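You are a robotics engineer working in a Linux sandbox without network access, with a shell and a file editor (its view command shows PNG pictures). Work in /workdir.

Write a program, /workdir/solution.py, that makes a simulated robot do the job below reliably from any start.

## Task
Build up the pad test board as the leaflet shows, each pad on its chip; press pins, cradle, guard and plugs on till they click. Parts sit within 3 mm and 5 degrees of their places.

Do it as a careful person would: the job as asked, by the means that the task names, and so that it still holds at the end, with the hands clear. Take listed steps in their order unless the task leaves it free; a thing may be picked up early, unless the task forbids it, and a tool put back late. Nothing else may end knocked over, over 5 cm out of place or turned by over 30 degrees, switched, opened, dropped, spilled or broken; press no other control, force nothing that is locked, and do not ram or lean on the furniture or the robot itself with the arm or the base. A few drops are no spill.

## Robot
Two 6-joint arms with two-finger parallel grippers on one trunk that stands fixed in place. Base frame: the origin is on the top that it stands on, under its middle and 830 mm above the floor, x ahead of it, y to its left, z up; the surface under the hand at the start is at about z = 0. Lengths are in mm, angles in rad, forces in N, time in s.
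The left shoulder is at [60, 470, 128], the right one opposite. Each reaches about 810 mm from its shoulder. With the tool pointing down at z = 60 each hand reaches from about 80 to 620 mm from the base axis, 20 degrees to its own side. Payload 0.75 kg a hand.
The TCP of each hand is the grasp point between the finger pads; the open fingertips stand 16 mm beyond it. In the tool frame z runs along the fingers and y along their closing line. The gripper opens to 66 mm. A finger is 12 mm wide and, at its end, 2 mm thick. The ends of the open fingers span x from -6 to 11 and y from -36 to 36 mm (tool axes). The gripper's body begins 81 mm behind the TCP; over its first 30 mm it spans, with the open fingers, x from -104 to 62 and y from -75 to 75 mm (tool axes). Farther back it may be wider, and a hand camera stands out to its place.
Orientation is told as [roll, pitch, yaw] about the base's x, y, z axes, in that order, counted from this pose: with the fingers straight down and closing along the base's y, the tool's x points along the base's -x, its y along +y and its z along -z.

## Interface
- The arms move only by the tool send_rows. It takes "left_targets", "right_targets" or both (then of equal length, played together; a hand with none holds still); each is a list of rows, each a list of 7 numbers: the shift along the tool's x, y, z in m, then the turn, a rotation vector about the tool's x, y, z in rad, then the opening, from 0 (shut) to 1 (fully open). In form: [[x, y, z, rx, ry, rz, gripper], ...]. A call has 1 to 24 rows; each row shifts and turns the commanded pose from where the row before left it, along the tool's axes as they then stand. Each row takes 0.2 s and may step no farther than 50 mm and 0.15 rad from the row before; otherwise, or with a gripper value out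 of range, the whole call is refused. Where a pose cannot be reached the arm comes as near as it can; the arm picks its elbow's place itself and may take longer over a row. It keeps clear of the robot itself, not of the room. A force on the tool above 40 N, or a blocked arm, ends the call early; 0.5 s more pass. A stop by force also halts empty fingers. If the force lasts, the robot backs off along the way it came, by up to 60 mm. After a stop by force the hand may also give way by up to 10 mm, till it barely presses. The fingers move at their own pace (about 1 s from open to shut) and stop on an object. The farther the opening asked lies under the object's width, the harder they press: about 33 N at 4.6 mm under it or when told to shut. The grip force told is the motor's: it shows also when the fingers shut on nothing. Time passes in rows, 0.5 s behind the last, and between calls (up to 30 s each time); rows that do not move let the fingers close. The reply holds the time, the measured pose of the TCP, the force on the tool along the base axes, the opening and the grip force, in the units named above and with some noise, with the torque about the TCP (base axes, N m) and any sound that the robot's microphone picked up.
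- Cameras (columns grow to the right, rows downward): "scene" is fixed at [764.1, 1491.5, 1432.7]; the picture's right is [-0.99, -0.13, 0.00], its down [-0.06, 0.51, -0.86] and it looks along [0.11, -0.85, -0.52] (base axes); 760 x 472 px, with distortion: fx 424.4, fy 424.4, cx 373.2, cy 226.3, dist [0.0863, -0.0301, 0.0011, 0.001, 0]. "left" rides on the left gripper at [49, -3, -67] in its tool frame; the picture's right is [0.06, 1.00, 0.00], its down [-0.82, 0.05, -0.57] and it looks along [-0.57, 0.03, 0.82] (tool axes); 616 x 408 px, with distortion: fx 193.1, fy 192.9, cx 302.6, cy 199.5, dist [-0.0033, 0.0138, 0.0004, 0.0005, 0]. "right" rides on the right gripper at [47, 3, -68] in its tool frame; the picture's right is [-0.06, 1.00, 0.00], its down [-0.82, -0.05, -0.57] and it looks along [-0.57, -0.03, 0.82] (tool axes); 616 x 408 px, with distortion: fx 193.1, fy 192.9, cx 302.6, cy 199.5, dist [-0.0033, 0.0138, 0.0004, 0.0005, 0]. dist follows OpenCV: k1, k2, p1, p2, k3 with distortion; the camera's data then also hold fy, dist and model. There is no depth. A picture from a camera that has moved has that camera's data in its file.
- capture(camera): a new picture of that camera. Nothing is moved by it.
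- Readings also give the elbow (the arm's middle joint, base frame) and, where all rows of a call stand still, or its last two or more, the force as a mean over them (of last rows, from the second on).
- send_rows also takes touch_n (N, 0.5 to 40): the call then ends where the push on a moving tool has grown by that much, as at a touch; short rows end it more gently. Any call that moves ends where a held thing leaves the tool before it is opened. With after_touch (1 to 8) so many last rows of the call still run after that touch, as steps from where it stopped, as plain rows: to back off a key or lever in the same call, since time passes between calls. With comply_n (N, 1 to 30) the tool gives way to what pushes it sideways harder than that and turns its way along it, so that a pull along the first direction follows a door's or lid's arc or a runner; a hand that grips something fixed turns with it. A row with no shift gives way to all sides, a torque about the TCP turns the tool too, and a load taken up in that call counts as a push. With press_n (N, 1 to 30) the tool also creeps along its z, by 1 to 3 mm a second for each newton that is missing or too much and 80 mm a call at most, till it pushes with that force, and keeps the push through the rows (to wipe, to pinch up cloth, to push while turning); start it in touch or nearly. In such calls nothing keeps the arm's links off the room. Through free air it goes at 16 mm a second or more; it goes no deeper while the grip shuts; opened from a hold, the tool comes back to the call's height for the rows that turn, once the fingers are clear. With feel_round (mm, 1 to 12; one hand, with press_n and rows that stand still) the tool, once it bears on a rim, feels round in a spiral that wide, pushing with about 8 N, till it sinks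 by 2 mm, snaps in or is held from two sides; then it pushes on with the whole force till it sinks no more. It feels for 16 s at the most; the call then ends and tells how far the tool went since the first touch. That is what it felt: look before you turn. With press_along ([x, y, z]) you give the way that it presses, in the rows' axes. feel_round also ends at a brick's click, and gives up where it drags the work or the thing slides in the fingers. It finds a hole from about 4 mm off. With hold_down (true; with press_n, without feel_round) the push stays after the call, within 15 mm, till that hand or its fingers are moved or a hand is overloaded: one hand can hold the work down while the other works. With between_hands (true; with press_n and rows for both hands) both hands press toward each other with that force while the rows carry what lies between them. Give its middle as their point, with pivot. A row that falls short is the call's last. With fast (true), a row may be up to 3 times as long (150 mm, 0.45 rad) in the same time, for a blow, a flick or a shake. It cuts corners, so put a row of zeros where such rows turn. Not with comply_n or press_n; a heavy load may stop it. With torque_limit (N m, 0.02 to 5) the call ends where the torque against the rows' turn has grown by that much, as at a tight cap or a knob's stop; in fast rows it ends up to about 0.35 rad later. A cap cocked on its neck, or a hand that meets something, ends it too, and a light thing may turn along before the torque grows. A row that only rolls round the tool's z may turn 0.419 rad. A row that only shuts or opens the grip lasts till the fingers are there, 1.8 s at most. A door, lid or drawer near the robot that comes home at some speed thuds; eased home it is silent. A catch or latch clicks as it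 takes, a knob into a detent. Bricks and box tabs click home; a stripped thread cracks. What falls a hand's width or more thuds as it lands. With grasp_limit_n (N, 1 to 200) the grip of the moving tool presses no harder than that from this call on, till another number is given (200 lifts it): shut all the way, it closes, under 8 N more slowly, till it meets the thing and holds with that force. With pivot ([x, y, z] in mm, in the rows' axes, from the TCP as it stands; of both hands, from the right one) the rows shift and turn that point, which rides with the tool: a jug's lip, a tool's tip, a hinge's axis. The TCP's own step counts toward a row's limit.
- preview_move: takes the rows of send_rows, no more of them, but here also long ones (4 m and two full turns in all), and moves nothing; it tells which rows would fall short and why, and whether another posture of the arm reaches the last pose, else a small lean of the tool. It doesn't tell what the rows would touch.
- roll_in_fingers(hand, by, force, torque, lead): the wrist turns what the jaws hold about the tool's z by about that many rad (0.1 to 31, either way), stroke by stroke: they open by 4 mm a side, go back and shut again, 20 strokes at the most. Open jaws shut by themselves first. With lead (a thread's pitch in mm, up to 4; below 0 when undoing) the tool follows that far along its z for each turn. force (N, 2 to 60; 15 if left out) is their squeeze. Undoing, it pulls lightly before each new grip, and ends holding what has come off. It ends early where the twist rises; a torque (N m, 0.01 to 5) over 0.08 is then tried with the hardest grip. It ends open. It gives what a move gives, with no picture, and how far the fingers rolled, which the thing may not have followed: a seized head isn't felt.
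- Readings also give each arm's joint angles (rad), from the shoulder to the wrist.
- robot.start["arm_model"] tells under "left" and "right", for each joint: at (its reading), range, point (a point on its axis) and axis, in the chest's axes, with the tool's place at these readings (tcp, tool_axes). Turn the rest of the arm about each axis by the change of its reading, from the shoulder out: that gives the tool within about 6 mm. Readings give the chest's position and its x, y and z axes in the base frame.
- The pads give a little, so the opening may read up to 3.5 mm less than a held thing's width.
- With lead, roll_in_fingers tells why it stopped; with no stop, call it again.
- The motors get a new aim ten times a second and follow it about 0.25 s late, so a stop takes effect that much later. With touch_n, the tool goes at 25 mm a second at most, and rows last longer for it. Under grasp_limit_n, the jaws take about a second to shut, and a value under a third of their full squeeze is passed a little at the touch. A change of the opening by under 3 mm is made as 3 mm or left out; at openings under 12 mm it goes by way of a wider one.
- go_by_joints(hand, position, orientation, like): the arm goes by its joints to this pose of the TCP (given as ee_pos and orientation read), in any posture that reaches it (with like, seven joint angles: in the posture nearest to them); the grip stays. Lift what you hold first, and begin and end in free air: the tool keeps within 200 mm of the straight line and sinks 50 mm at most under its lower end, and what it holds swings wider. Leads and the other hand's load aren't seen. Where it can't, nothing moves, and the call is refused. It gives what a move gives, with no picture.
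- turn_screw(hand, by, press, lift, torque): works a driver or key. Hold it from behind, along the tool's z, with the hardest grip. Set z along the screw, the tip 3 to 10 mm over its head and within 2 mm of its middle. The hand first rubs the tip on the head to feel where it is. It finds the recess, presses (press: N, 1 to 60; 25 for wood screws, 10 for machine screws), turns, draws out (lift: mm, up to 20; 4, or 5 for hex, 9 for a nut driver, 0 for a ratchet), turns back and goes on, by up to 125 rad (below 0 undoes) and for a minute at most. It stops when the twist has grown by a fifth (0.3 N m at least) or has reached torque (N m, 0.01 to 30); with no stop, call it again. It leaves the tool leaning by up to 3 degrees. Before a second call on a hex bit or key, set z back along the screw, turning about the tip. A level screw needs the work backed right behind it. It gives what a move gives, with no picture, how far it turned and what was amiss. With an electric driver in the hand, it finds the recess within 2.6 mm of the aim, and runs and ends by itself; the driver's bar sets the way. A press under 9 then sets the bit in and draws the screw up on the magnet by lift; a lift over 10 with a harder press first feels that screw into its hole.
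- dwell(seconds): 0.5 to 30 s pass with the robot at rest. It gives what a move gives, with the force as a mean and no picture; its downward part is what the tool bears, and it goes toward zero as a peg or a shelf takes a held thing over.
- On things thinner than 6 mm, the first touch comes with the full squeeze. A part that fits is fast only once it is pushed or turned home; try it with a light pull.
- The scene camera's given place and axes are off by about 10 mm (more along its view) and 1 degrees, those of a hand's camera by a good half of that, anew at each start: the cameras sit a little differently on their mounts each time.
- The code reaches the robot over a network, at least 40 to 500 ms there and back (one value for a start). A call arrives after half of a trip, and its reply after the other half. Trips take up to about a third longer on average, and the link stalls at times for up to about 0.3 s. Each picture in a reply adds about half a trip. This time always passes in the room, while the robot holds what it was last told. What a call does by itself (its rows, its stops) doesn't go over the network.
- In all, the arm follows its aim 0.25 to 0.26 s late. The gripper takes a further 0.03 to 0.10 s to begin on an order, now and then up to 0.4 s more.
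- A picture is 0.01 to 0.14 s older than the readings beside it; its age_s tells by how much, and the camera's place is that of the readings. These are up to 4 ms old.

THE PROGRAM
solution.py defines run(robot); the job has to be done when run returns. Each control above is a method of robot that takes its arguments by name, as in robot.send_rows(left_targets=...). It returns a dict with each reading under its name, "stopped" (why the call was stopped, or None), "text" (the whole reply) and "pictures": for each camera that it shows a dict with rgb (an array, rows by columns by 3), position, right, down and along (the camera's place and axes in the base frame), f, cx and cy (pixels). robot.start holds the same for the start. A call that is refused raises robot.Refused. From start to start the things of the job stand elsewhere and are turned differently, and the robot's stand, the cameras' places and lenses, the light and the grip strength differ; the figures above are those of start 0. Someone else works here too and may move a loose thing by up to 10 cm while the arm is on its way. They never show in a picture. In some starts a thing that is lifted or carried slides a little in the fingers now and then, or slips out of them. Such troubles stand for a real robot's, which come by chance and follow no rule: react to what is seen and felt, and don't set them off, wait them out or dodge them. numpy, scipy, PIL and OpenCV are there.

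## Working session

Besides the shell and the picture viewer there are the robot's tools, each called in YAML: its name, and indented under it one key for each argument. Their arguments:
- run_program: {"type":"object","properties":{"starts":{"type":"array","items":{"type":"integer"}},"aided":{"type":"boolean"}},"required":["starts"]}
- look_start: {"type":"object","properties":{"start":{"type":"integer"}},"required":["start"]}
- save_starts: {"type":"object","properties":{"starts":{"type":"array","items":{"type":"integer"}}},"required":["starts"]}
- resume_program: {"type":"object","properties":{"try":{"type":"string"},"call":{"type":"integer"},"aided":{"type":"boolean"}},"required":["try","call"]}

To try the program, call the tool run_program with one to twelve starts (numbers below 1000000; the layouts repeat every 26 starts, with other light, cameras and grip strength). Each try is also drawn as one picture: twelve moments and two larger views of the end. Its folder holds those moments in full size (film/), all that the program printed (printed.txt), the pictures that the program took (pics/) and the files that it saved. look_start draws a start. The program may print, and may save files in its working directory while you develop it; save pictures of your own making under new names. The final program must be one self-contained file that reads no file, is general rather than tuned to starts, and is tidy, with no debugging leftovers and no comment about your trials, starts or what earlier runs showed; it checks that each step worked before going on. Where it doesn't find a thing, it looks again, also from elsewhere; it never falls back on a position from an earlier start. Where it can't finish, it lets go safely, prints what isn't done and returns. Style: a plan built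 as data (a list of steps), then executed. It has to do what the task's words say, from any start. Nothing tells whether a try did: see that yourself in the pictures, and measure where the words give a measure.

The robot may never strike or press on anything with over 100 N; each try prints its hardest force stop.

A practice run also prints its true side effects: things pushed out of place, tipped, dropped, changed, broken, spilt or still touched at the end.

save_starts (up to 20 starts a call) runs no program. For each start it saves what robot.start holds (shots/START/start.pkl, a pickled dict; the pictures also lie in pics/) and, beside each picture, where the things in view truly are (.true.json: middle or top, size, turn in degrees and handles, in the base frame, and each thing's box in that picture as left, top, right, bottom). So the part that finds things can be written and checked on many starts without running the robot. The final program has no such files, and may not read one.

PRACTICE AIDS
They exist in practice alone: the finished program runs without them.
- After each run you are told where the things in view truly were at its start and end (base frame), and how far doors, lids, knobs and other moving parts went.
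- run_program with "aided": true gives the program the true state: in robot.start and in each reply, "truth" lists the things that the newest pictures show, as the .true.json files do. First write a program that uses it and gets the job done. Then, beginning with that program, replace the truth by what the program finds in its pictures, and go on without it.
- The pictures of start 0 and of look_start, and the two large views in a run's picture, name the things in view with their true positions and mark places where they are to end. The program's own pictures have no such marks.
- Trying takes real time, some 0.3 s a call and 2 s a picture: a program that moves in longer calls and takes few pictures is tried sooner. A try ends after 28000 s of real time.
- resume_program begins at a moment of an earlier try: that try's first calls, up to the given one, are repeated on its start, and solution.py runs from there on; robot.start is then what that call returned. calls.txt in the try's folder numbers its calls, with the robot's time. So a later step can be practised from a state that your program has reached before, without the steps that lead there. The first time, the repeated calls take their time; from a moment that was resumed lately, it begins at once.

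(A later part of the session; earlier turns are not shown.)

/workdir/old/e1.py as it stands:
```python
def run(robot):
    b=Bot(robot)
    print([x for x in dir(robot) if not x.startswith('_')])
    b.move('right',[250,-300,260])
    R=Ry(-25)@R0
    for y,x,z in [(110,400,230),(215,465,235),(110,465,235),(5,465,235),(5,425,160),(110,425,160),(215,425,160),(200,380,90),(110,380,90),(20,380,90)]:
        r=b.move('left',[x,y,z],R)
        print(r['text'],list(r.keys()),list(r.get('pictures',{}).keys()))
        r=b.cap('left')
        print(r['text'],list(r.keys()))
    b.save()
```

```bash
cd /workdir; cat src/l_moves.py src/m_survey.py src/n_stock.py
```

```text
# ---------------------------------------------------------------- moving and looking

# Where a hand overlooks the bench: azimuth toward the middle, distance from the shoulder, height, lean and roll.
LOOKOUTS = [(-5, 300, 320, 5, 20), (40, 270, 330, 0, -30), (90, 250, 330, 0, -20), (72, 440, 310, 5, 30),
            (58, 500, 310, 20, -10), (40, 440, 310, 5, -40), (35, 570, 310, 35, 0), (18, 480, 310, 15, 40),
            (10, 570, 310, 35, -10), (-5, 450, 310, 10, -30)]
OUTER_LOOKOUTS = [(-5, 450, 310, 10, -30), (-40, 430, 320, 10, 0), (-65, 330, 340, 0, 30), (-95, 330, 340, 0, 0)]


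def lookout(arm, azimuth, distance, height, lean, roll):
    side = arm.link.side
    above = shift(*arm.told.stand[:2, 3]) @ turn("z", side * azimuth * DEG) @ shift(distance, 0, height)
    return arm.link.solve(above @ turn("y", -lean * DEG) @ turn("z", side * roll * DEG) @ pose(DOWNWARD))[0]


def sweep(arm, q):
    """Swing to a posture at its height, above everything on the bench."""
    way = np.linspace(arm.q, q, int(np.abs(q - arm.q).max() / 0.1) + 3)[1:]
    if not arm.follow(at_height(arm.link, way, arm.link.forward(q)[2, 3])):
        raise Setback(f"the {arm.name} arm met something")


def go(scene, arm, q, but=()):
    """Take an arm, with what it holds, to a posture along a free way."""
    way = scene.route(arm, q, but)
    if way is None:
        raise Setback(f"the {arm.name} arm has no free way")
    if not arm.follow(way):
        raise Setback(f"the {arm.name} arm was stopped: {arm.reply['stopped']}")


def park(scene, arm):
    home = lookout(arm, *LOOKOUTS[0])
    if np.abs(arm.q - home).max() > 0.15:
        go(scene, arm, home)


def make_way(scene, arm):
    park(scene, scene.other(arm))


def look_at(scene, arm, point, distance, but=(), anyhow=False):
    """A picture of a point, from steeply above and near to where the arm is unless anyhow is set."""
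    for extra, lean in ((0, 30), (0, 50), (60, 60), (140, 65)):
        q, steepness = scene.views(arm, point, distance + extra, scene.rng, lean + 20 * anyhow, but)
        for k in np.argsort(0.1 * np.abs(q - arm.q).max(1) - steepness if not anyhow else 0 * steepness)[:3]:
            if scene.route(arm, q[k]) is not None:
                go(scene, arm, q[k])
                return [arm.look()]
    return []


def look_aside(scene, arm, by=45):
    """A picture from beside the place where the arm is."""
    for step in ((0, by, 0), (0, -by, 0), (by, 0, -10), (-by, 0, -10), (0, by, -30), (0, -by, -30)):
        q, reach = arm.link.solve(arm.tool @ shift(*step))
        if within_reach(q, reach) and np.abs(q - arm.q).max() < 0.6 and scene.room(arm, q, arm.opening).min() > 8:
            arm.follow([q])
            return [arm.look()]
    return []


# ---------------------------------------------------------------- getting the bearings

def overlook(scene):
    """Pictures of the whole bench from both hands, whose cameras are placed on the way."""
    for arm in scene.arms:
        arm.follow(np.linspace(arm.q, at_height(arm.link, arm.q, max(320, arm.tool[2, 3])), 6)[1:], 0)
    for arm in scene.arms:
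        sweep(arm, lookout(arm, *LOOKOUTS[0]))
    shots = []
    for arm in scene.arms:
        placed = False
        for place in LOOKOUTS:
            sweep(arm, lookout(arm, *place))
            shots.append(arm.look())
            if not placed:
                arm.grip(20)
                placed = find_lens(arm, [shots[-1], arm.look()])
                arm.grip(OPEN)
        sweep(arm, lookout(arm, *LOOKOUTS[0]))
        if not placed:
            raise Setback(f"the {arm.name} camera doesn't show the fingers")
    for shot in shots:
        shot.refresh()
    return shots


def get_bearings(scene):
    """Find the board, the trays and the leaflet, and learn how each arm differs from its readings."""
    scene.overview += overlook(scene)
    scene.find_board(scene.overview)
    if not scene.board:
        raise Setback("the board isn't to be seen")
    scene.calibrate(scene.overview, (8,))
    scene.find_furniture(scene.overview)
    for arm in scene.arms:
        for distance in np.linspace(340, 230, 8):
            scene.overview += look_at(scene, arm, scene.board.centre, distance, [scene.board], anyhow=True)
        park(scene, arm)
    scene.find_board(scene.overview)
    scene.calibrate(scene.overview, (8, 3))
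    scene.find_furniture(scene.overview)
    for kind in (SINK_TRAY, FAN_TRAY, LEAFLET):
        if not scene.of(kind):
            raise Setback(f"the {kind.name} isn't to be seen")


# ---------------------------------------------------------------- the leaflet

LEAFLET_HOLD = shift(0, 57, 264) @ turn("x", -30.3 * DEG) @ shift(z=-12) @ pose(DOWNWARD)
LEAFLET_LIFT = 55


def find_leaflet(scene, arm):
    """Look at the leaflet from above and note where it stands; False if it isn't near where it was."""
    leaflet, = scene.of(LEAFLET)
    shots = []
    for x in (-170, 170, 0):
        shots += look_at(scene, arm, apply(leaflet.pose, (x, 20, 200)), 260, [leaflet])
    scene.screen(shots, leaflet)
    fit = best_fit(shots, LEAFLET, [leaflet.pose], spread((25, 25, 0.01), (0.01, 0.01, 6)), scene.rng, 8, 40, 0.5)
    note("leaflet", fit.score, fit.count, to_twist(inverse(leaflet.pose) @ fit.pose) / spread(1, 1))  #D
    found = fit.score > 0.25 and paper_share(shots, fit.pose) > 0.6
    if found:
        leaflet.pose = flat(*fit.pose[:2, 3], 0, heading(fit.pose))
    return found


def leaflet_way(scene, arm, goal):
    """The least gap, and the leaflet's poses, on its best way round the arm's turret to goal."""
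    leaflet, = scene.of(LEAFLET)
    axis = shift(*arm.link.stand[:2, 3])
    start, end = (inverse(axis) @ shift(z=LEAFLET_LIFT) @ where for where in (leaflet.pose, goal))
    swing = np.diff([np.arctan2(where[1, 3], where[0, 3]) for where in (start, end)])[0]
    ways = []
    for inward in (0, 15, 30, 45, -15):
        drawn = shift(*-inward * unit(start[:2, 3])) @ start
        round_ = [turn("z", angle) @ drawn for angle in np.linspace(0, swing, int(abs(swing) / 0.05) + 2)]
        way = axis @ np.vstack([between(start, drawn, 12), round_, between(round_[-1], end, 12)])
        skin = LEAFLET.skin @ np.swapaxes(way[:, :3, :3], 1, 2) + way[:, None, :3, 3]
        gap = min(gaps(thing.kind.solids, thing.pose, skin, np.zeros(skin.shape[1]))[2:-2].min(initial=60)
                  for thing in scene.of(POST, SIGN))
        ways.append((min(gap, norm(skin[..., :2] - axis[:2, 3], axis=2).min() - 70, 25), way))
    return max(ways, key=lambda pair: pair[0])


def carry_leaflet(scene, arm, goal):
    """Take the leaflet by its top edge and stand it at goal."""
    leaflet, = scene.of(LEAFLET)
    make_way(scene, arm)
    for _ in range(5):
        if not find_leaflet(scene, arm):
            scene.things.remove(leaflet)
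            shots = [shot for place in OUTER_LOOKOUTS + LOOKOUTS[:6] for shot in [look_from(arm, place)]]
            scene.pick_out(shots, PlanView(shots, (-500, -1000), (700, 1000), 5, scene), LEAFLET, 14)
            leaflet, = scene.of(LEAFLET) or [leaflet]
            scene.things = [thing for thing in scene.things if thing is not leaflet] + [leaflet]
            continue
        miss = to_twist(inverse(goal) @ leaflet.pose)
        if norm(miss[:3]) < 22 and norm(miss[3:]) < 8 * DEG:
            return park(scene, arm)
        gap, way = leaflet_way(scene, arm, goal)
        hold = min((LEAFLET_HOLD, LEAFLET_HOLD @ turn("z", np.pi)),
                   key=lambda each: abs(arm.link.solve(leaflet.pose @ each)[0][5]))
        note("way", gap, arm.link.solve(leaflet.pose @ hold)[0])  #D
        arm.grip(OPEN)
        go(scene, arm, arm.link.solve(leaflet.pose @ hold @ shift(z=-75))[0])
        if not arm.line(leaflet.pose @ hold, 6):
            arm.line(leaflet.pose @ hold @ shift(z=-75), 15)
            continue
        arm.settle(leaflet.pose @ hold, 2, 3, 3)
        arm.grip(0)
        note("gripped", arm.opening, arm.force)  #D
        if arm.opening > 1 and arm.line(way[0] @ hold, 8) and arm.follow(arm.link.solve(way @ hold)[0]):
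            arm.settle(way[-1] @ hold, 3, 4, 3)
        reached = arm.tool @ inverse(hold)
        leaflet.pose = flat(*reached[:2, 3], 0, heading(reached))
        if arm.opening > 1:
            arm.line(shift(z=6) @ leaflet.pose @ hold, 6)
            arm.lower(leaflet.pose @ hold, FINGERTIP, 6, 3)
            arm.relax()
        note("set", arm.opening, arm.force, arm.tool[:3, 3] - (goal @ hold)[:3, 3])  #D
        arm.grip(OPEN)
        arm.line(arm.tool @ shift(z=-75), 15)
    raise Setback("the leaflet doesn't stand where it should")


def look_from(arm, place):
    arm.follow(np.linspace(arm.q, at_height(arm.link, arm.q, max(310, arm.tool[2, 3])), 6)[1:], 0)
    sweep(arm, lookout(arm, *place))
    return arm.look()


def set_leaflet_aside(scene):
    """If the leaflet stands between an arm and the parts, stand it on the bare top beside that arm."""
    leaflet, = scene.of(LEAFLET)
    home = leaflet.pose if scene.leaflet_home is None else scene.leaflet_home
    arm = scene.nearest_arm(home[:3, 3])
    axis = shift(*arm.link.stand[:2, 3])
    if norm(home[:2, 3] - axis[:2, 3]) > 400:
        return
    make_way(scene, arm)
    shots = [look_from(arm, place) for place in OUTER_LOOKOUTS]
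    plan = PlanView(shots, axis[:2, 3] - 750, axis[:2, 3] + 750, 5, scene)
    scene.things += [Thing(SIGN, where) for score, where in plan.suggest(SIGN, scene.of(SIGN), 1, 0) if score > 0.25]
    for swing in (125, 135, 115, 145, 105):
        goal = axis @ turn("z", -arm.link.side * swing * DEG) @ inverse(axis) @ home
        note("aside", swing, plan.clutter(LEAFLET, goal), leaflet_way(scene, arm, goal)[0])  #D
        if plan.clutter(LEAFLET, goal) < 0.015 and leaflet_way(scene, arm, goal)[0] > 0:
            scene.leaflet_home = home
            return carry_leaflet(scene, arm, goal)
    park(scene, arm)


def put_leaflet_back(scene):
    if scene.leaflet_home is not None:
        carry_leaflet(scene, scene.nearest_arm(scene.leaflet_home[:3, 3]), scene.leaflet_home)
        scene.leaflet_home = None


# ---------------------------------------------------------------- taking stock

# The loose parts, those that are plainest to see first.
STOCK = {SINK: 1, CRADLE: 1, GUARD: 1, FAN: 2, BLUE_PAD: 1, YELLOW_PAD: 1, PINK_PAD: 1,
         RED_PLUG: 1, ORANGE_PLUG: 1, PIN: 4, WHITE_PLUG: 1}
SURE, LIKELY = 0.62, 0.42


def comb(scene, points, distance):
    """Pictures of many places, each taken by the nearer arm."""
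    shots = []
    for arm in scene.arms:
        own = [point for point in points if scene.nearest_arm(point) is arm]
        if own:
            make_way(scene, arm)
        while own:
            point = own.pop(norm(np.array(own) - arm.tool[:3, 3], axis=1).argmin())
            shots += look_at(scene, arm, point, distance)
    return shots


def best_shots(shots, point, count=3):
    """The pictures that show a place from nearest and most steeply."""
    def worth(shot):
        line = shot.camera[:3, 3] - point
        framed = shot.shows(shot.project(point + lattice((-25, 25, 3), (-25, 25, 3), (0, 0, 1)))).mean()
        return framed ** 2 * line[2] / norm(line) ** 2.5

    return sorted(shots, key=worth)[-count:]


def look_closely(scene, kind, point):
    arm = scene.nearest_arm(point)
    make_way(scene, arm)
    shots = look_at(scene, arm, point, 130 + max(kind.size) / 3)
    return shots and shots + look_aside(scene, arm)


def note_parts(scene, shots, centres, reach, kinds):
    """Add the missing parts that the pictures show around some places, with a closer look where in doubt."""
    plans = [PlanView(shots, centre[:2] - reach, centre[:2] + reach, 2, scene) for centre in centres]
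    for kind in kinds:
        missing = STOCK[kind] - len(scene.of(kind))
        if missing <= 0:
            continue
        hints = [each for plan in plans for each in plan.suggest(kind, scene.things, 12, 20)]
        hints = distinct(hints, [kind.middle], 20, 2 * missing + (8 if kind.round else 2))
        hints += [(0, where) for where in scene.rack_places(kind)]
        found = []
        for _, where in hints:
            point = apply(where, kind.middle)
            found += scene.recognise(best_shots(shots, point), kind, point, 6)
        note(kind.name, np.array([merit for merit, _ in distinct(found, [kind.head], 0.8 * kind.width, missing + 4)]))  #D
        for merit, where in distinct(found, [kind.head], 0.8 * kind.width, missing + 4):
            point = apply(where, kind.middle)
            if len(scene.of(kind)) == STOCK[kind] or merit < 0.1 or scene.taken(apply(where, kind.head)):
                continue
            if merit < SURE and (close := look_closely(scene, kind, point)):
                merit, where = max(scene.recognise(close, kind, point, 10), key=lambda pair: pair[0], default=(0, None))
                note(" closer", merit)  #D
            if merit > LIKELY and not scene.taken(apply(where, kind.head)):
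                scene.things.append(Thing(kind, where))
                check_truth(scene.things[-1])  #D


def take_stock(scene, kinds=tuple(STOCK), reach=270):
    """Go over the trays, the board and the top around them, and note where the parts lie."""
    grounds = scene.of(SINK_TRAY, FAN_TRAY, BOARD)
    points = [apply(tray.pose, point) for tray in grounds
              for point in lattice((60 - reach, reach - 60, 4), (80 - reach, reach - 80, 4), (10, 10, 1))
              if tray is not scene.board]
    shots = comb(scene, points + [scene.board.centre], 200)
    scene.calibrate(scene.overview + shots, (3,))
    note_parts(scene, shots, [ground.centre for ground in grounds], reach, kinds)


def find(scene, kind):
    """The loose parts of a kind; where none is known, they are looked for, first where the last one was lost."""
    if not scene.loose(kind) and scene.last_seen is not None:
        points = scene.last_seen * (1, 1, 0) + lattice((-65, 65, 2), (-65, 65, 2), (15, 15, 1))
        note_parts(scene, comb(scene, [*points, points.mean(0)], 190), [scene.last_seen], 150, [kind])
    scene.last_seen = None
    if not scene.loose(kind):
        take_stock(scene, [kind], scene.rng.uniform(260, 330))
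    if not scene.loose(kind):
        raise Setback(f"no {kind.name} is to be seen")
    return scene.loose(kind)
```

```bash
cd /workdir; cat src/o_mount.py src/z_plan.py; cat x/dbg0.py x/dbg1.py build.sh
```

```text
# ---------------------------------------------------------------- picking up and setting down

def lose(scene, thing, reason):
    scene.things = [each for each in scene.things if each is not thing]
    scene.last_seen = thing.centre
    raise Setback(f"the {thing.kind.name} {reason}")


def approach(scene, thing, move):
    """Bring the open hand to just before a grasp, and look whether the part is there."""
    arm, kind = move.arm, thing.kind
    make_way(scene, arm)
    grasp = arm.link.forward(move.pick)
    back = 35 + max(kind.size) / 4
    for up, behind in ((10, back), (30, back), (50, back), (50, 20), (60, 0), (35, 0)):
        q, reach = arm.link.solve(shift(z=up) @ grasp @ shift(z=-behind))
        if within_reach(q, reach) and scene.room(arm, q, OPEN).min() > 4:
            break
    if arm.width != OPEN:
        arm.grip(OPEN)
    go(scene, arm, q)
    shots = look_aside(scene, arm)
    arm.follow([q])
    shots.append(arm.look())
    found = [each for each in scene.recognise(shots, kind, thing.centre, 15, [thing])
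             if not scene.taken(apply(each[1], kind.head), [thing])]
    keep(shots, kind, found[0][1] if found else thing.pose)  #D
    note("approach", kind.name, np.array([each[0] for each in found]))  #D
    if not found or found[0][0] < LIKELY - 0.1:
        lose(scene, thing, "isn't where it was")
    near = [each for each in found if each[0] > 0.7 * found[0][0]]
    thing.pose = min(near, key=lambda each: norm(apply(each[1], kind.head) - apply(thing.pose, kind.head)))[1]
    check_truth(thing)  #D


def take(scene, things, seat):
    """Pick up whichever of the things is easiest to bring to the seat; gives the move that this begins."""
    moves = [choose_move(scene, thing, seat) for thing in things]
    thing, move = min(zip(things, moves), key=lambda pair: pair[1].cost)
    for _ in range(3):
        note("move", thing.kind.name, move.arm.name, move.cost, move.goal is seat, move.opening)  #D
        if np.isinf(move.cost):
            raise Setback(f"the {thing.kind.name} can't be grasped")
        approach(scene, thing, move)
        planned, move = move, choose_move(scene, thing, seat, move)
        if np.isfinite(move.cost) and move.arm is planned.arm and np.abs(move.pick - planned.pick).max() < 0.5:
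            break
    else:
        raise Setback(f"the {thing.kind.name} doesn't show clearly")
    arm, kind = move.arm, thing.kind
    grasp = arm.link.forward(move.pick)
    arm.grip(move.opening)
    above = shift(z=20) @ grasp
    arm.line(above, 10)
    arm.settle(above, 0.8, 3, 5, FINGERTIP)
    arm.line(shift(z=5) @ grasp, 5)
    left = arm.lower(grasp, FINGERTIP, 9, -0.5)
    arm.relax()
    note("at", left, apply(inverse(grasp) @ arm.tool, FINGERTIP) - FINGERTIP, np.arccos(-grasp[2, 2]) / DEG)  #D
    if left > 4:
        arm.line(shift(z=40) @ grasp, 10)
        lose(scene, thing, "can't be got at")
    arm.grip(0, grasp_limit_n=kind.squeeze)
    miss = (inverse(arm.tool) @ grasp)[:3, 3] * (1, 0, 1)
    held = Thing(kind, shift(*miss) @ inverse(move.hold.pose))
    note("shut", arm.opening)  #D
    if not -4 < arm.opening - kind.width < 2.5:
        arm.grip(move.opening)
        arm.line(shift(z=40) @ grasp, 10)
        lose(scene, thing, "isn't between the fingers")
    scene.things.remove(thing)
    arm.load, scene.last_seen = held, thing.centre
    arm.line(shift(z=20) @ grasp, 5)
    check_load(scene, arm)
    return move


def check_load(scene, arm, shot=None):
    """Make sure that the hand still has its part, and see how that lies in the fingers."""
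    load = arm.load
    if arm.opening < load.kind.width - 4.5:
        arm.load = None
        raise Setback(f"the {load.kind.name} slipped out of the fingers")
    if shot:
        shot.blockers = []
        sigma = spread((1.2, 0.3, 1.2), (0.7, 3, 0.7))
        fit = best_fit([shot], load.kind, [shot.tool @ load.pose], sigma, scene.rng, 2, 8)
        if fit.score < 0.45:
            wider = best_fit([shot], load.kind, [shot.tool @ load.pose], 4 * sigma, scene.rng, 6, 24, 0.6)
            fit = wider if wider.score > fit.score + 0.12 else fit
        note("held", fit.score, fit.count, to_twist(inverse(shot.tool @ load.pose) @ fit.pose) / spread(1, 1))  #D
        keep([shot], load.kind, fit.pose)  #D
        if fit.score > 0.3:
            load.pose = inverse(shot.tool) @ fit.pose


def placing(scene, arm, where):
    """The pose, among those that are as good as this one, in which the hand can best leave its part."""
    kind = arm.load.kind
    load, arm.load = arm.load, None
    cost, q, _ = reach_costs(scene, arm, kind, where, [inverse(load.pose)], [kind.width + 6], (), slack=4)
    arm.load = load
    if np.isinf(cost[0]):
        raise Setback(f"the {kind.name} is held awkwardly")
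    return arm.link.forward(q[0]) @ load.pose


def release(scene, arm, where):
    """Let go of the part, which now lies at this pose, and draw the hand up and back."""
    thing = Thing(arm.load.kind, where)
    arm.relax()
    arm.grip(arm.opening + 7, grasp_limit_n=200)
    arm.load = None
    scene.things.append(thing)
    arm.line(shift(z=22) @ arm.tool, 5)
    return thing


def set_down(scene, arm, spot):
    spot = placing(scene, arm, spot)
    go(scene, arm, arm.link.solve(shift(z=15) @ spot @ inverse(arm.load.pose))[0])
    check_load(scene, arm, arm.look())
    target = placing(scene, arm, spot) @ inverse(arm.load.pose)
    arm.line(shift(z=6) @ target, 5)
    arm.lower(target, FINGERTIP, 7, 2)
    release(scene, arm, spot)


def put_by(scene, arm):
    """Lay down what the hand holds at the best free spot."""
    load, arm.load = arm.load, None
    spots = free_spots(scene, load, 40)
    costs = [reach_costs(scene, arm, load.kind, spot, [inverse(load.pose)], [load.kind.width + 6], ())[0][0] for spot in spots]
    arm.load = load
    if not np.isfinite(costs).any():
        raise Setback(f"there is no free spot for the {load.kind.name}")
    set_down(scene, arm, spots[np.argmin(costs)])


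# ---------------------------------------------------------------- mounting parts

# Where to try a part when it doesn't go in, in mm from where its place seems to be.
TRIALS = [(0, 0)] * 2 + [(radius * np.cos(angle), radius * np.sin(angle))
                         for radius, count in ((1.1, 6), (2.2, 8)) for angle in np.arange(count) * 2 * np.pi / count]


def see_board(scene, arm, shots):
    """Note where the pictures put the board with all that is mounted on it; True if they show it."""
    for shot in scene.screen(shots, scene.board, *scene.mounted):
        shot.blockers += [(arm.load.kind.shape, shot.tool @ arm.load.pose)] if arm.load else []
    fit = best_fit(shots, scene.assembly, [scene.board.pose], spread(2, 0.6), scene.rng, 2, 8, 0.55)
    note("board", fit.score, fit.count, to_twist(inverse(scene.board.pose) @ fit.pose) / spread(1, 1))  #D
    if fit.score > 0.42 and fit.count > 60:
        scene.place_board(fit.pose)
    return fit.score > 0.42


def find_board_again(scene, arm):
    """Look for a board that isn't where it was."""
    shots = [shot for _ in range(3) for shot in look_at(scene, arm, scene.board.centre, 330, [scene.board], True)]
    scene.screen(shots, scene.board, *scene.mounted)
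    level = flat(*scene.board.pose[:2, 3], 0, heading(scene.board.pose))
    guesses = [level] + [guess for shot in shots for guess in green_patches(shot)]
    fit = best_fit(shots, scene.assembly, guesses, spread((15, 15, 1), (0.3, 0.3, 5)), scene.rng, 6, 20, 0.55)
    note("board again", fit.score, to_twist(inverse(scene.board.pose) @ fit.pose) / spread(1, 1))  #D
    if fit.score > 0.4:
        scene.place_board(fit.pose)
    raise Setback("the board wasn't where it had been")


def see_seat(scene, arm, part, seat, shots):
    """The pose of a seat, given in the board's frame, by the pictures."""
    check_load(scene, arm, shots[-1])
    if not see_board(scene, arm, shots):
        find_board_again(scene, arm)
    for host in scene.of(part.host):
        fit = fit_shape(shots, host.kind.shape, host.pose, spread(0.6, 0.4), (2.5, 2, 1.5))
        note("host", fit.score, fit.count, to_twist(inverse(host.pose) @ fit.pose) / spread(1, 1))  #D
        return fit.pose @ inverse(host.seat) @ seat
    return scene.board.pose @ seat


def put_in(scene, arm, part):
    """Bring the held part over its seat, guide it in and push it home; gives whether it clicked."""
    seat = inverse(scene.board.pose) @ placing(scene, arm, scene.board.pose @ shift(*part.seat))
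    hover = shift(z=part.entry + 18) @ scene.board.pose @ seat @ inverse(arm.load.pose)
    go(scene, arm, arm.link.solve(hover)[0])
    check_load(scene, arm)
    shots = look_aside(scene, arm, 30 + part.kind.width / 2)
    arm.line(hover, 15)
    place = see_seat(scene, arm, part, seat, shots + [arm.look()])
    place = placing(scene, arm, place)
    seat = inverse(scene.board.pose) @ place
    seat = flat(*part.seat, heading(seat) if part.kind.round else np.round(heading(seat) / (np.pi / 2)) * np.pi / 2)
    clicks = arm.clicks
    for trial, offset in enumerate(TRIALS):
        for again in (True, False) if trial < 2 else (False,):
            target, point = shift(*offset) @ place @ inverse(arm.load.pose), arm.load.pose[:3, 3]
            start = shift(z=part.entry + 3.5) @ target
            arm.line(start, 5)
            done = arm.settle(start, 0.6 if again else 0.3, 1.5, 7, point)
            note("over", done, apply(arm.tool, point) - apply(start, point))  #D
            if again and part.kind.size[0] < 50:
                place = see_seat(scene, arm, part, seat, [arm.look()])
        left = arm.lower(target, point, 10, 1 if part.entry else -0.5)
        note("in", trial, left, apply(arm.tool, point) - apply(target, point))  #D
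        if left < max(part.entry - 3.5, 2.5):
            break
        arm.relax()
        check_load(scene, arm)
    else:
        arm.line(hover, 8)
        raise Setback(f"the {part.kind.name} doesn't go in")
    if part.push and arm.clicks == clicks:
        left = arm.lower(target, point, part.push, 6)
        note("pushed", left, arm.clicks - clicks, arm.force, apply(arm.tool, point) - apply(target, point))  #D
    check_load(scene, arm)
    return release(scene, arm, place), seat, arm.clicks > clicks


def see_mounted(scene, arm, thing, seat):
    """How the part lies in its seat: the twist from there, or None if it isn't near."""
    for step in (shift(z=25) @ arm.tool @ shift(z=-25), shift(z=25) @ arm.tool):
        q, reach = arm.link.solve(step)
        if within_reach(q, reach) and scene.room(arm, q, OPEN).min() > 3:
            arm.follow([q])
            break
    arm.grip(OPEN)
    shots = [arm.look()] + look_aside(scene, arm)
    see_board(scene, arm, shots)
    scene.screen(shots, thing)
    sigma = spread(1.5, (2, 2, 0.01) if thing.kind.round else 2)
    fit = best_fit(shots, thing.kind, [scene.board.pose @ seat], sigma, scene.rng, 3, 10, 0.6)
    keep(shots, thing.kind, fit.pose)  #D
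    note("mounted", fit.score, fit.count, to_twist(inverse(scene.board.pose @ seat) @ fit.pose) / spread(1, 1))  #D
    thing.pose = fit.pose
    return to_twist(inverse(scene.board.pose @ seat) @ fit.pose) if fit.score > 0.35 else None


def mount(scene, part):
    """Fetch a part and mount it on the board."""
    for _ in range(4):
        seat = scene.board.pose @ shift(*part.seat)
        move = take(scene, find(scene, part.kind), seat)
        if move.goal is seat:
            break
        set_down(scene, move.arm, move.goal)
    else:
        raise Setback(f"the {part.kind.name} can't be brought to its place")
    thing, seat, clicked = put_in(scene, move.arm, part)
    error = see_mounted(scene, move.arm, thing, seat)
    seated = error is not None and norm(error[:2]) < 2.2 and abs(error[2]) < 2.2 and abs(error[5]) < 3.5 * DEG
    if not (clicked or seated):
        raise Setback(f"the {part.kind.name} doesn't sit right")
    scene.add_mounted(thing, shift(*part.seat))


# ---------------------------------------------------------------- the plan

# A part's seat is in the board's frame; entry is how far above it the part meets its guides, push the most
# force for its click (0: it is only laid in), host the part that it has to be lined up with.
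Part = namedtuple("Part", "kind seat entry push host", defaults=[0, 0, None])
Step = namedtuple("Step", "what action details", defaults=[()])


def mounting(what, *part):
    return Step(what, mount, [Part(*part)])


PLAN = [
    Step("find the board, the trays and the leaflet", get_bearings),
    Step("make room for the arms", set_leaflet_aside),
    Step("find the parts", take_stock),
    mounting("lay the blue pad on its chip", BLUE_PAD, (-36, 12, 25.6)),
    mounting("lay the pink pad on its chip", PINK_PAD, (0, 12, 27.6)),
    mounting("lay the yellow pad on its chip", YELLOW_PAD, (36, 12, 23.6)),
    mounting("set the heat sink on the pads", SINK, (0, 12, 31.6), 12.4),
    mounting("press the first pin in", PIN, (-66, -6, 22.6), 15, 30),
    mounting("press the second pin in", PIN, (66, 30, 22.6), 15, 30),
    mounting("press the third pin in", PIN, (66, -6, 22.6), 15, 30),
    mounting("press the fourth pin in", PIN, (-66, 30, 22.6), 15, 30),
    mounting("press the cradle on", CRADLE, (0, 12, 49.6), 12, 30),
    mounting("lay the first fan in", FAN, (-22, 12, 64.6), 8, 0, CRADLE),
    mounting("lay the second fan in", FAN, (22, 12, 64.6), 8, 0, CRADLE),
    mounting("press the guard on", GUARD, (0, 12, 72.6), 12, 30, CRADLE),
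    mounting("press the red plug in", RED_PLUG, (-40, -39, 21.7), 10, 30),
    mounting("press the white plug in", WHITE_PLUG, (0, -39, 21.7), 10, 30),
    mounting("press the orange plug in", ORANGE_PLUG, (40, -39, 21.7), 10, 30),
]
TIDYING = [
    Step("put the leaflet back", put_leaflet_back),
    Step("take the hands away", lambda scene: [park(scene, arm) for arm in scene.arms]),
]
ATTEMPTS = 6


def recover(scene):
    """After a setback: ease off, rise a little and lay down what a hand still holds."""
    for arm in scene.arms:
        arm.relax()
        if arm.tool[2, 3] < 130:
            arm.follow(at_height(arm.link, np.tile(arm.q, (4, 1)), arm.tool[2, 3] + np.linspace(8, 32, 4)))
        if arm.load:
            check_load(scene, arm)
            put_by(scene, arm)


def carry_out(scene, step):
    """Try a step until it has worked; False if it never did."""
    for attempt in range(ATTEMPTS):
        try:
            if attempt:
                recover(scene)
            step.action(scene, *step.details)
            return True
        except Setback as setback:
            print(f"{step.what}: {setback}")
    return False


def run(robot):
    scene = Scene([Arm(robot, name) for name in ("left", "right")])
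    undone = list(PLAN)
    while undone and carry_out(scene, undone[0]):
        undone.pop(0)
    undone += [step for step in [Step("lay down what is held", recover)] + TIDYING if not carry_out(scene, step)]
    print("not done: " + "; ".join(step.what for step in undone) if undone else "The board is built up.")
import pickle,time,sys,os,traceback
import numpy as np
np.set_printoptions(linewidth=200,suppress=True,precision=2)
class DBG: calls=0; now=0; truth={}; last=None; scene=None; views=[]
def _f(v):
    if isinstance(v,(float,np.floating)): return f'{v:.2f}'
    if isinstance(v,np.ndarray): return '['+' '.join(f'{x:.2f}'.rstrip('0').rstrip('.') if abs(x)<10 else f'{x:.0f}' for x in v.ravel())+']'
    return str(v)
def note(*a): print(f'  #{DBG.calls}',*map(_f,a),flush=True)
def heard(arm,reply):
    for l in reply['text'].split('\n'):
        if l.startswith('heard') or 'out of reach' in l: note('TEXT',arm.name,l[:120])
    if reply.get('stopped'): note('STOPPED',arm.name,str(reply['stopped'])[:140],arm.force)
TN={'heat sink':'heat sink','cradle':'fan cradle','guard':'fan guard','fan':'cooling fan','pin':'push pin','pad':'gap pad','plug':'sensor plug'}
def check_truth(thing):
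    n=thing.kind.name; n=TN.get(n) or TN[n.split()[-1]]; T=[np.array(t['centre']) for t in DBG.truth.get(n,[])]
    if T:
        e=min((thing.centre-t for t in T),key=np.linalg.norm); note('  truth',thing.kind.name,thing.centre,'err',e,'tilt',int(np.degrees(np.arccos(thing.pose[2,2].clip(-1,1)))),'!!!' if np.linalg.norm(e)>8 else '')
def keep(shots,kind,where): DBG.views.append((DBG.calls,kind,where,[copy.copy(s) for s in shots]))
def trace(arm,*a):
    with open('trace.txt','a') as f: print(f'#{DBG.calls}',*map(_f,a),file=f)


class Spy:
    def __init__(s,robot): s.__dict__['r']=robot
    def __getattr__(s,k):
        f=getattr(s.r,k)
        if k in('start','Refused'): return f
        def g(**a):
            r=f(**a); DBG.calls+=1; DBG.last=r; DBG.now=r.get('time',DBG.now)
            for t in r.get('truth') or []:
                if 'size' in t: DBG.truth[t['name']]=[u for u in DBG.truth.get(t['name'],[]) if norm(np.subtract(u['centre'],t['centre']))>6]+[t]
            return r
        return g
def _shot_state(s):
    d=dict(s.__dict__); d['rgb']=cv2.imencode('.png',d['rgb'])[1]; d.pop('smooth'); d['free']=np.packbits(d['free'],1); d['blockers']=[]; return d
def _shot_load(s,d):
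    s.__dict__.update(d); s.rgb=cv2.imdecode(d['rgb'],1); s.free=np.unpackbits(d['free'],1).astype(bool); s.smooth=cv2.GaussianBlur(s.rgb.astype(np.float32),(0,0),.6)
Shot.__getstate__=_shot_state; Shot.__setstate__=_shot_load
_G=globals()
class _P(pickle.Pickler):
    def persistent_id(s,o):
        if isinstance(o,Spy): return 'robot'
        if isinstance(o,Kind):
            for k,v in _G.items():
                if v is o: return k
        if isinstance(o,type) and _G.get(o.__name__) is o and o.__module__==Arm.__module__: return o.__name__
class _U(pickle.Unpickler):
    robot=None
    def persistent_load(s,k): return _U.robot if k=='robot' else _G[k]
def dump(obj,path):
    with open(path,'wb') as f: _P(f,2).dump(obj)
def undump(path): return _U(open(path,'rb')).load()
def snapshot(scene,tag):
    o=scene.overview; scene.overview=[]
    for a in scene.arms: a.reply={k:v for k,v in a.reply.items() if k!='pictures'}
    dump((scene,DBG.calls),f'state_{tag}.pkl'); scene.overview=o
_carry_out=carry_out
def carry_out(scene,step):
    DBG.scene=scene; k=[i for i,s in enumerate(PLAN+TIDYING) if s is step]
    if k: snapshot(scene,k[0])
    t=time.time(); print(f'== {k} {step.what} call {DBG.calls} t={DBG.now:.0f}',flush=True); ok=_carry_out(scene,step); note('ok' if ok else 'FAILED',f'{time.time()-t:.0f}s'); return ok
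_run=run
def run(robot):
    spy=_U.robot=Spy(robot)
    try:
        if RESUME:
            scene,DBG.calls=undump(f'/workdir/runs/{RESUME[0]}/state_{RESUME[1]}.pkl')
            for a in scene.arms: a.__dict__={**dict(unloaded=None,pushing=0),**a.__dict__}
            for s in (PLAN+TIDYING)[RESUME[1]:RESUME[2]]:
                if not carry_out(scene,s): break
        else: _run(spy)
    except Exception: print(traceback.format_exc()[-900:])
    finally:
        if DBG.scene: snapshot(DBG.scene,'end')
        if DBG.views: dump(DBG.views,'views.pkl')
    if QUIET: print("."*2100)
#!/bin/sh
# build.sh            : final solution.py (lines marked #D stripped)
# build.sh d [run step [last]] : debug build, optionally resuming from runs/<run>/state_<step>.pkl
cd /workdir
if [ "$1" = d ]; then
  R=None; [ -n "$2" ] && R="('$2',$3,${4:-99})"
  { cat x/dbg0.py; echo "RESUME=$R; QUIET=${QUIET:-1}"; cat src/*.py x/dbg1.py $EXTRA; } > solution.py
else
  cat src/*.py | grep -v '#D$' > solution.py
fi
python -c "import ast;ast.parse(open('/workdir/solution.py').read())"
```

View /workdir/start0/pics/000_scene.png

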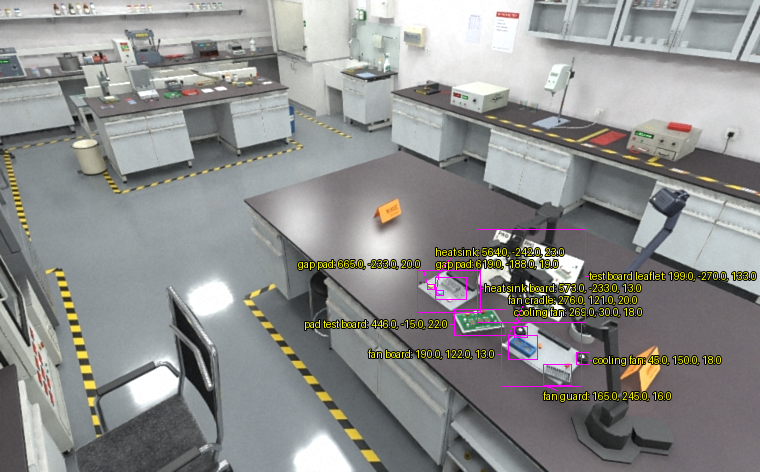

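```bash
cd /workdir; cat devlib.py; cat x/e1.py; ls runs/026_start10; cut -c1-200 runs/026_start10/printed.txt | head -120
```

```text
import glob,os
_src=open('/workdir/x/dbg0.py').read()+'RESUME=None;QUIET=0\n'+''.join(open(f).read() for f in sorted(glob.glob('/workdir/src/*.py')))+open('/workdir/x/dbg1.py').read()
exec(compile(_src,'SRC','exec'))
import pickle
from dev import zoom,save,pics,camT
def draw(shot,items,sc=3,box=None,grid=0):
    px=[shot.project(apply(w,shot.outline(s,w)[0])) for s,w in items]
    if box is None:
        a=np.vstack(px); 
        if len(a)==0: a=np.array([[0,0],[616,408]])
        box=(max(0,int(a[:,0].min())-15),max(0,int(a[:,1].min())-15),min(616,int(a[:,0].max())+15),min(408,int(a[:,1].max())+15))
    o=zoom(shot.rgb,box,sc,grid)
    for p in px:
        for u,v in p: cv2.circle(o,(int(((u-box[0]+.5)*sc-.5)*8),int(((v-box[1]+.5)*sc-.5)*8)),8,(255,0,255),-1,cv2.LINE_AA,3)
    return o
def fit_params(make,par,free,views,reaches=(4,3,2,1.5,1.5),sigma=None,verbose=True):
    """views: list of [shot,pose]; joint fit of params and per-view poses"""
    par=dict(par)
    for reach in reaches:
        base=make(par); alts=[make({**par,k:par[k]+1e-3}) for k in free]
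        J=[];O=[];W=[]; n=len(free)+6*len(views)
        for i,(shot,w) in enumerate(views):
            tc=inverse(shot.camera)@w; eye=inverse(tc)[:3,3]
            pts,tan=base.edges(eye); ok=~base.hides(eye,pts)&shot.shows(shot.pixels(apply(tc,pts)))
            px,nr=shot.normals(tc,pts[ok],tan[ok]); off,st=shot.crossings(px,nr,reach)
            j=np.zeros((ok.sum(),n))
            for k,a in enumerate(alts):
                q=a.edges(eye)[0]
                if len(q)!=len(pts): continue
                j[:,k]=((shot.pixels(apply(tc,q[ok]))-px)*nr).sum(1)/1e-3
            for k,s in enumerate(np.eye(6)*1e-4): j[:,len(free)+6*i+k]=((shot.pixels(apply(tc@from_twist(s),pts[ok]))-px)*nr).sum(1)/1e-4
            J.append(j);O.append(off);W.append(np.clip((st-.015)/.05,0,1))
        J=np.vstack(J);O=np.concatenate(O);W=np.concatenate(W); x=np.zeros(n)
        D=np.diag(np.r_[np.ones(len(free))*.3,np.tile(1/np.square(spread(30,10) if sigma is None else sigma),len(views))])
        for s in(1,.6,.4,.3,.3):
            w=W/(1+((O-J@x)/max(s*reach,.5))**2)**2; H=J.T@(J*w[:,None])+D; x=np.linalg.solve(H,J.T@(w*O))
        for k,name in enumerate(free): par[name]+=x[k]
        for i,v in enumerate(views): v[1]=v[1]@from_twist(x[len(free)+6*i:][:6])
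    sd=np.sqrt(np.diag(np.linalg.inv(H)))*.5
    if verbose: print(' '.join(f'{k}={par[k]:.2f}({sd[i]:.2f})' for i,k in enumerate(free)), 'score',(W*np.exp(-.5*((O-J@x)/.7)**2)).mean())
    return par
def unpack(d):
    s=Shot.__new__(Shot); s.__dict__.update(d); s.smooth=cv2.GaussianBlur(s.rgb.astype(np.float32),(0,0),.6); s.blockers=[]; return s
def crop(s,P,half,size=300,gamma=.6,upright=True):
    """virtual camera aimed at P, upright"""
    C=s.camera[:3,3]; z=unit(np.array(P)-C); x=unit(np.cross(z,UP)); y=np.cross(z,x); g=np.linspace(-half,half,size)
    X=np.array(P)+g[None,:,None]*x+g[:,None,None]*y
    o=cv2.remap(s.rgb,s.project(X).astype(np.float32),None,cv2.INTER_CUBIC)
    return (255*(o/255.)**gamma).astype(np.uint8)
np.set_printoptions(linewidth=200,suppress=True,precision=2)
class _R: pass
def load(run,calibrated=True):
    d=pickle.load(open(glob.glob(f'/workdir/runs/{run}/data.pkl')[-1],'rb')); r=_R(); r.start=d['start']
    arms={h:Arm(r,h) for h in('left','right')}
    for a,(l,lens,lf) in zip(arms.values(),d['cal']):
        a.lens_fit=lf; a.lens=lf[0]
        if calibrated: a.link.__dict__.update(l); a.lens=lens
    shots=[]
    for l in d['log']:
        a=arms[l['hand']]; a.opening=l['opening']; p=dict(l['picture']); p['rgb']=cv2.imdecode(p['rgb'],1)
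        s=Shot(p,a,l['q']); s.tag=l['tag']; s.at=l.get('at'); s.truth=l['truth']; shots.append(s)
    d['truth']=[t for t in d['truth'] if 'size' in t]; d['arms']=list(arms.values()); d['shots']=shots; d['robot']=r
    return d
def true(d,name): return [t for t in d['truth'] if t['name']==name]
def ortho(s,W,z,half,res=1,grid=20):
    g=np.arange(-half,half,res); X=np.stack([*np.meshgrid(g,-g),np.full((len(g),)*2,z)],-1); px=s.project(apply(W,X))
    o=cv2.remap(s.rgb,px.astype(np.float32),None,cv2.INTER_CUBIC); o[~s.shows(px,0)]//=3
    if grid:
        for v in np.arange(-(half//grid)*grid,half,grid):
            p=int((v+half)/res); cv2.line(o,(p,0),(p,6),(255,255,0)); cv2.line(o,(0,p),(6,p),(255,255,0))
            if v%(2*grid)==0: cv2.putText(o,str(int(v)),(p-10,18),0,.35,(255,255,0)); cv2.putText(o,str(int(-v)),(8,p+4),0,.35,(255,255,0))
    return o
ALL=[os.path.basename(os.path.dirname(f)) for f in sorted(glob.glob('/workdir/runs/01[89]_*/data.pkl'),key=lambda f:int(f.split('start')[1].split('/')[0]))]
KINDS={k.name:k for k in list(globals().values()) if isinstance(k,Kind)}
def scene(r):
    d=load(r); things,cal=pickle.load(open('/workdir/v/big.pkl','rb'))[r]; sc=Scene(d['arms'])
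    for a,(l,lens,lf) in zip(sc.arms,cal): a.link.__dict__.update(l); a.lens=lens; a.q=np.array([-0.09,-0.22,1.48,0,1.78,-0.35])
    for s in d['shots']: s.refresh()
    sc.things+=[Thing(KINDS[n],w) for n,w in things if n!='camera post']; sc.board=sc.of(BOARD)[0]; return d,sc
import json
def state(run,tag='end'): return undump(f'/workdir/runs/{run}/state_{tag}.pkl')[0]
def run_pics(run): return sorted(glob.glob(f'/workdir/runs/{run}/pics/*_[lr]*.png'),key=lambda f:int(os.path.basename(f).split('_')[0]))
def pic_shot(sc,f,opening=66):
    p=json.load(open(f[:-3]+'json')); p['rgb']=cv2.imread(f)[...,::-1]; a=sc.arms['right' in os.path.basename(f)]; a.opening=opening
    return Shot(p,a,a.told.solve(camera_pose(p)@inverse(a.mount))[0])

def probe(scene):
    out=[]; rng=np.random.default_rng(1); a=scene.arms[0]; here=a.told.forward(a.aim)
    while len(out)<700:
        post=len(out)%2; c=np.zeros(2) if post else a.told.stand[:2,3]; az=rng.uniform(-2.2,.3) if not post else rng.uniform(-1,2); r=rng.uniform(70,300)
        R=Rotation.from_euler('ZYX',rng.uniform((-180,-55,-25),(180,55,25)),degrees=True).as_matrix()@DOWNWARD
        T=pose(R,(*(c+r*np.array([np.cos(az),np.sin(az)])),rng.choice([rng.uniform(20,70),rng.uniform(20,330)]))); q,d=a.told.solve(T)
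        if not within_reach(q,d) or scene.room(a,q,66)[0,2]<-10: continue
        tw=to_twist(inverse(here)@T)
        r=a.robot.preview_move(left_targets=[[*(tw[:3]/1000).tolist(),*tw[3:].tolist(),1]]); out.append((q,r['text']))
    pickle.dump(out,open('body.pkl','wb'))
PLAN[2]=Step('probe',probe)
calls.txt
film
film.png
pics
printed.txt
solution.py
state_0.pkl
state_1.pkl
state_18.pkl
state_19.pkl
state_2.pkl
state_3.pkl
state_4.pkl
state_end.pkl
trace.txt
views.pkl
== [0] find the board, the trays and the leaflet call 0 t=0
  #135 ok 147s
== [1] make room for the arms call 135 t=263
  #151 aside 125 0.00 19.10
  #164 leaflet 0.56 715 [-2.21 -1.21 -0 -0.02 0 0.4]
  #164 way 16.14 [1.61 -0.87 2.25 -0.35 1.33 -0.84]
  #169 gripped 2.70 [-6 2.1 4.7]
  #183 set 2.70 [0.6 3.3 2] [-3.14 -0.03 -1.9]
  #195 leaflet 0.51 668 [2.62 0.05 0 0 0 0.32]
  #197 ok 60s
== [2] find the parts call 197 t=427
  #300 heat sink [0.78]
  #300   truth heat sink [182 -78 24] err [-4.73 0.88 1.28] tilt 0 
  #300 cradle [0.75]
  #300   truth cradle [523 152 19] err [-5.83 0.74 -0.87] tilt 0 
  #300 guard [0.72 0.21]
  #300   truth guard [659 233 14] err [-5.16 0.84 -0.95] tilt 8 
  #300 fan []
  #300 blue pad [0.82 0.3 0.28 0.14 0.11]
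  #300   truth blue pad [238 -131 20] err [-4.91 1.23 0.97] tilt 2 
  #300 yellow pad [0.79 0.28 0.2 0.14 0.04]
  #300   truth yellow pad [193 -178 21] err [-5.23 1.34 0.76] tilt 1 
  #300 pink pad [0.74 0.4 0.28 0 0]
  #300   truth pink pad [282 -84 19] err [-5.55 1.32 1.23] tilt 0 
  #300 red plug [0.82 0.27 0.24 0.23 0.22]
  #300   truth red plug [463 222 15] err [-6.65 1.03 0.69] tilt 93 
  #300 orange plug [0.72 0.24 0.24 0.23 0.23]
  #300   truth orange plug [621 389 14] err [-6.01 1.17 -0.13] tilt 91 
  #300 pin [0.65 0.61 0.59 0.45 0.38 0.34 0.34 0.33]
  #300   truth pin [51 -56 9.47] err [-5.12 1.37 1.47] tilt 93 
  #306  closer 0.64
  #306   truth pin [143 -213 11] err [-5.8 0.9 3.47] tilt 95 
  #316  closer 0.68
  #316   truth pin [168 44 15] err [-5.75 0.62 1.16] tilt 85 
  #325  closer 0.58
  #325   truth pin [3.33 -117 7.39] err [-4.67 1.32 1.39] tilt 84 
  #325 white plug [0.7 0.49 0.48 0.47 0.46]
  #325   truth white plug [581 445 16] err [-5.76 1.34 1.92] tilt 86 
  #325 ok 185s
== [3] lay the blue pad on its chip call 325 t=696
  #325 move blue pad right 0.92 True 36
  #333 approach blue pad [0.86]
  #333   truth blue pad [237 -131 20] err [-5.74 1.46 1.19] tilt 1 
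  #339 at -1.00 [0.43 -0.82 0.9] 25.02
  #340 shut 23.00
  #348 held 0.86 72 [-0.32 0.26 -0.34 0.19 -2.03 -0.32]
  #348 board 0.66 927 [0.83 -0.75 0.32 0.13 -0.1 -0.06]
  #356 over True [0.2 -0.13 -0.77]
  #358 held 0.91 72 [-0.96 -0.27 0.61 0.26 0.69 0.14]
  #358 board 0.69 404 [-0.28 0.11 0.02 0.07 -0.13 -0.11]
  #360 over True [0.16 -0.05 0.21]
  #370 in 0 3.54 [0.02 -0.3 3.54]
  #372 over True [-0.22 -0.29 0.23]
  #374 held 0.93 73 [-0.28 -0.03 0.21 0.03 0.14 0.11]
  #374 board 0.69 407 [-0.06 -0.06 0.06 0.01 0.03 0.01]
  #376 over True [-0.23 0.05 0.38]
  #386 in 1 3.68 [-0.2 -0.11 3.68]
  #395 over False [0.33 -0.48 0.25]
  #405 in 2 3.74 [-0.68 0.51 3.74]
  #411 over True [0.05 0.24 0.35]
  #421 in 3 3.73 [-0.56 -0.39 3.73]
  #430 over False [0.41 -0.19 0.28]
  #440 in 4 3.75 [-0.04 -0.58 3.75]
  #449 over False [-0.52 -1.09 0.24]
  #459 in 5 3.65 [0.11 -0.03 3.65]
  #468 over False [-0.66 0.51 0.28]
  #478 in 6 3.75 [-0.11 -0.51 3.75]
  #487 over False [0.71 -0.9 0.37]
  #497 in 7 3.86 [0.37 -0.06 3.86]
  #504 over True [0.09 0.07 0.28]
  #514 in 8 3.55 [-0.1 0.16 3.55]
  #523 over False [1.26 0.29 0.46]
  #533 in 9 3.76 [-0.64 -0.7 3.76]
  #542 over False [0.22 0.41 0.21]
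  #552 in 10 3.77 [-0.39 -0.34 3.77]
  #561 over False [-1.94 -0.29 0.07]
  #571 in 11 3.47 [-1.41 0.93 3.47]
  #580 over False [-1.99 0.21 0.55]
  #590 in 12 3.64 [-0.26 0.53 3.64]
  #599 over False [1.04 0.1 0.02]
  #609 in 13 3.62 [1 -0.74 3.62]
  #618 over False [0.3 -1.24 0.3]
  #628 in 14 3.61 [1.06 -0.57 3.61]
  #637 over False [0.73 0.23 0.2]
  #647 in 15 3.53 [0.04 -0.89 3.53]
lay the blue pad on its chip: the blue pad doesn't go in
  #653 held 0.87 74 [1.66 0.39 -1.17 -0.12 -0.52 -0.12]
  #664 move blue pad right 0.90 True 36
  #672 approach blue pad [0.88]
  #672   truth blue pad [453 -89 3.97] err [-5.15 2.53 0.97] tilt 1 
  #691 at 0.94 [-0.15 0.1 -0.98] 25.38
  #692 shut 23.40
  #700 held 0.70 83 [-1.18 -0.01 0.52 0.13 -2.08 -0.32]
  #700 board 0.69 1025 [0.1 -0.32 -0.27 -0.04 0.03 0.25]
  #702 over True [-0.46 0.36 -1.16]
  #704 held 0.84 85 [0.19 -0.11 -0.84 -0.1 1.8 0.15]
  #704 board 0.69 426 [-0.28 0.17 0.15 0.09 -0.08 -0.2]
  #711 over True [-0.22 0.13 0.01]
  #728 in 0 0.76 [-0.07 -0.61 0.76]
  #738 board 0.78 1456 [0.2 -0.23 -0.38 -0.21 0.09 0.21]
  #738 mounted 0.85 232 [0.9 -1.47 0.63 -0.72 -1.7 0.29]
  #738 ok 256s
== [4] lay the pink pad on its chip call 738 t=1207
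  #738 move pink pad right 0.91 True 36
  #746 approach pink pad [0.87]
  #746   truth pink pad [283 -84 19] err [-5.29 1.46 1.17] tilt 1 
  #752 at -1.83 [0.6 0.22 1.73] 24.78
  #753 shut 23.00
  #762 held 0.77 72 [-1.52 0.06 0.56 0.13 -0.13 -0.07]
  #762 board 0.53 1263 [0.34 -0.13 0.41 0.08 -0.04 0.17]
  #766 over True [-0.25 0.14 1.35]
  #768 held 0.89 72 [-0.66 -0.02 0.48 0.4 -0.1 -0.2]
  #768 board 0.57 585 [-0.2 0.32 -0.14 0.18 0.04 -0.11]
  #769 over True [0.23 -0.06 1.4]
  #779 in 0 4.29 [0.24 0.92 4.29]
  #788 over True [0.14 -0.01 0.9]
  #790 held 0.87 85 [-0.65 0.02 -0.86 0.1 -8.32 0.07]
  #790 board 0.57 571 [0.08 0.09 0.26 -0.01 -0.02 0.01]
  #798 over False [-0.62 -1.68 -0.61]
  #808 in 1 2.88 [-0.8 -1.57 2.88]
```

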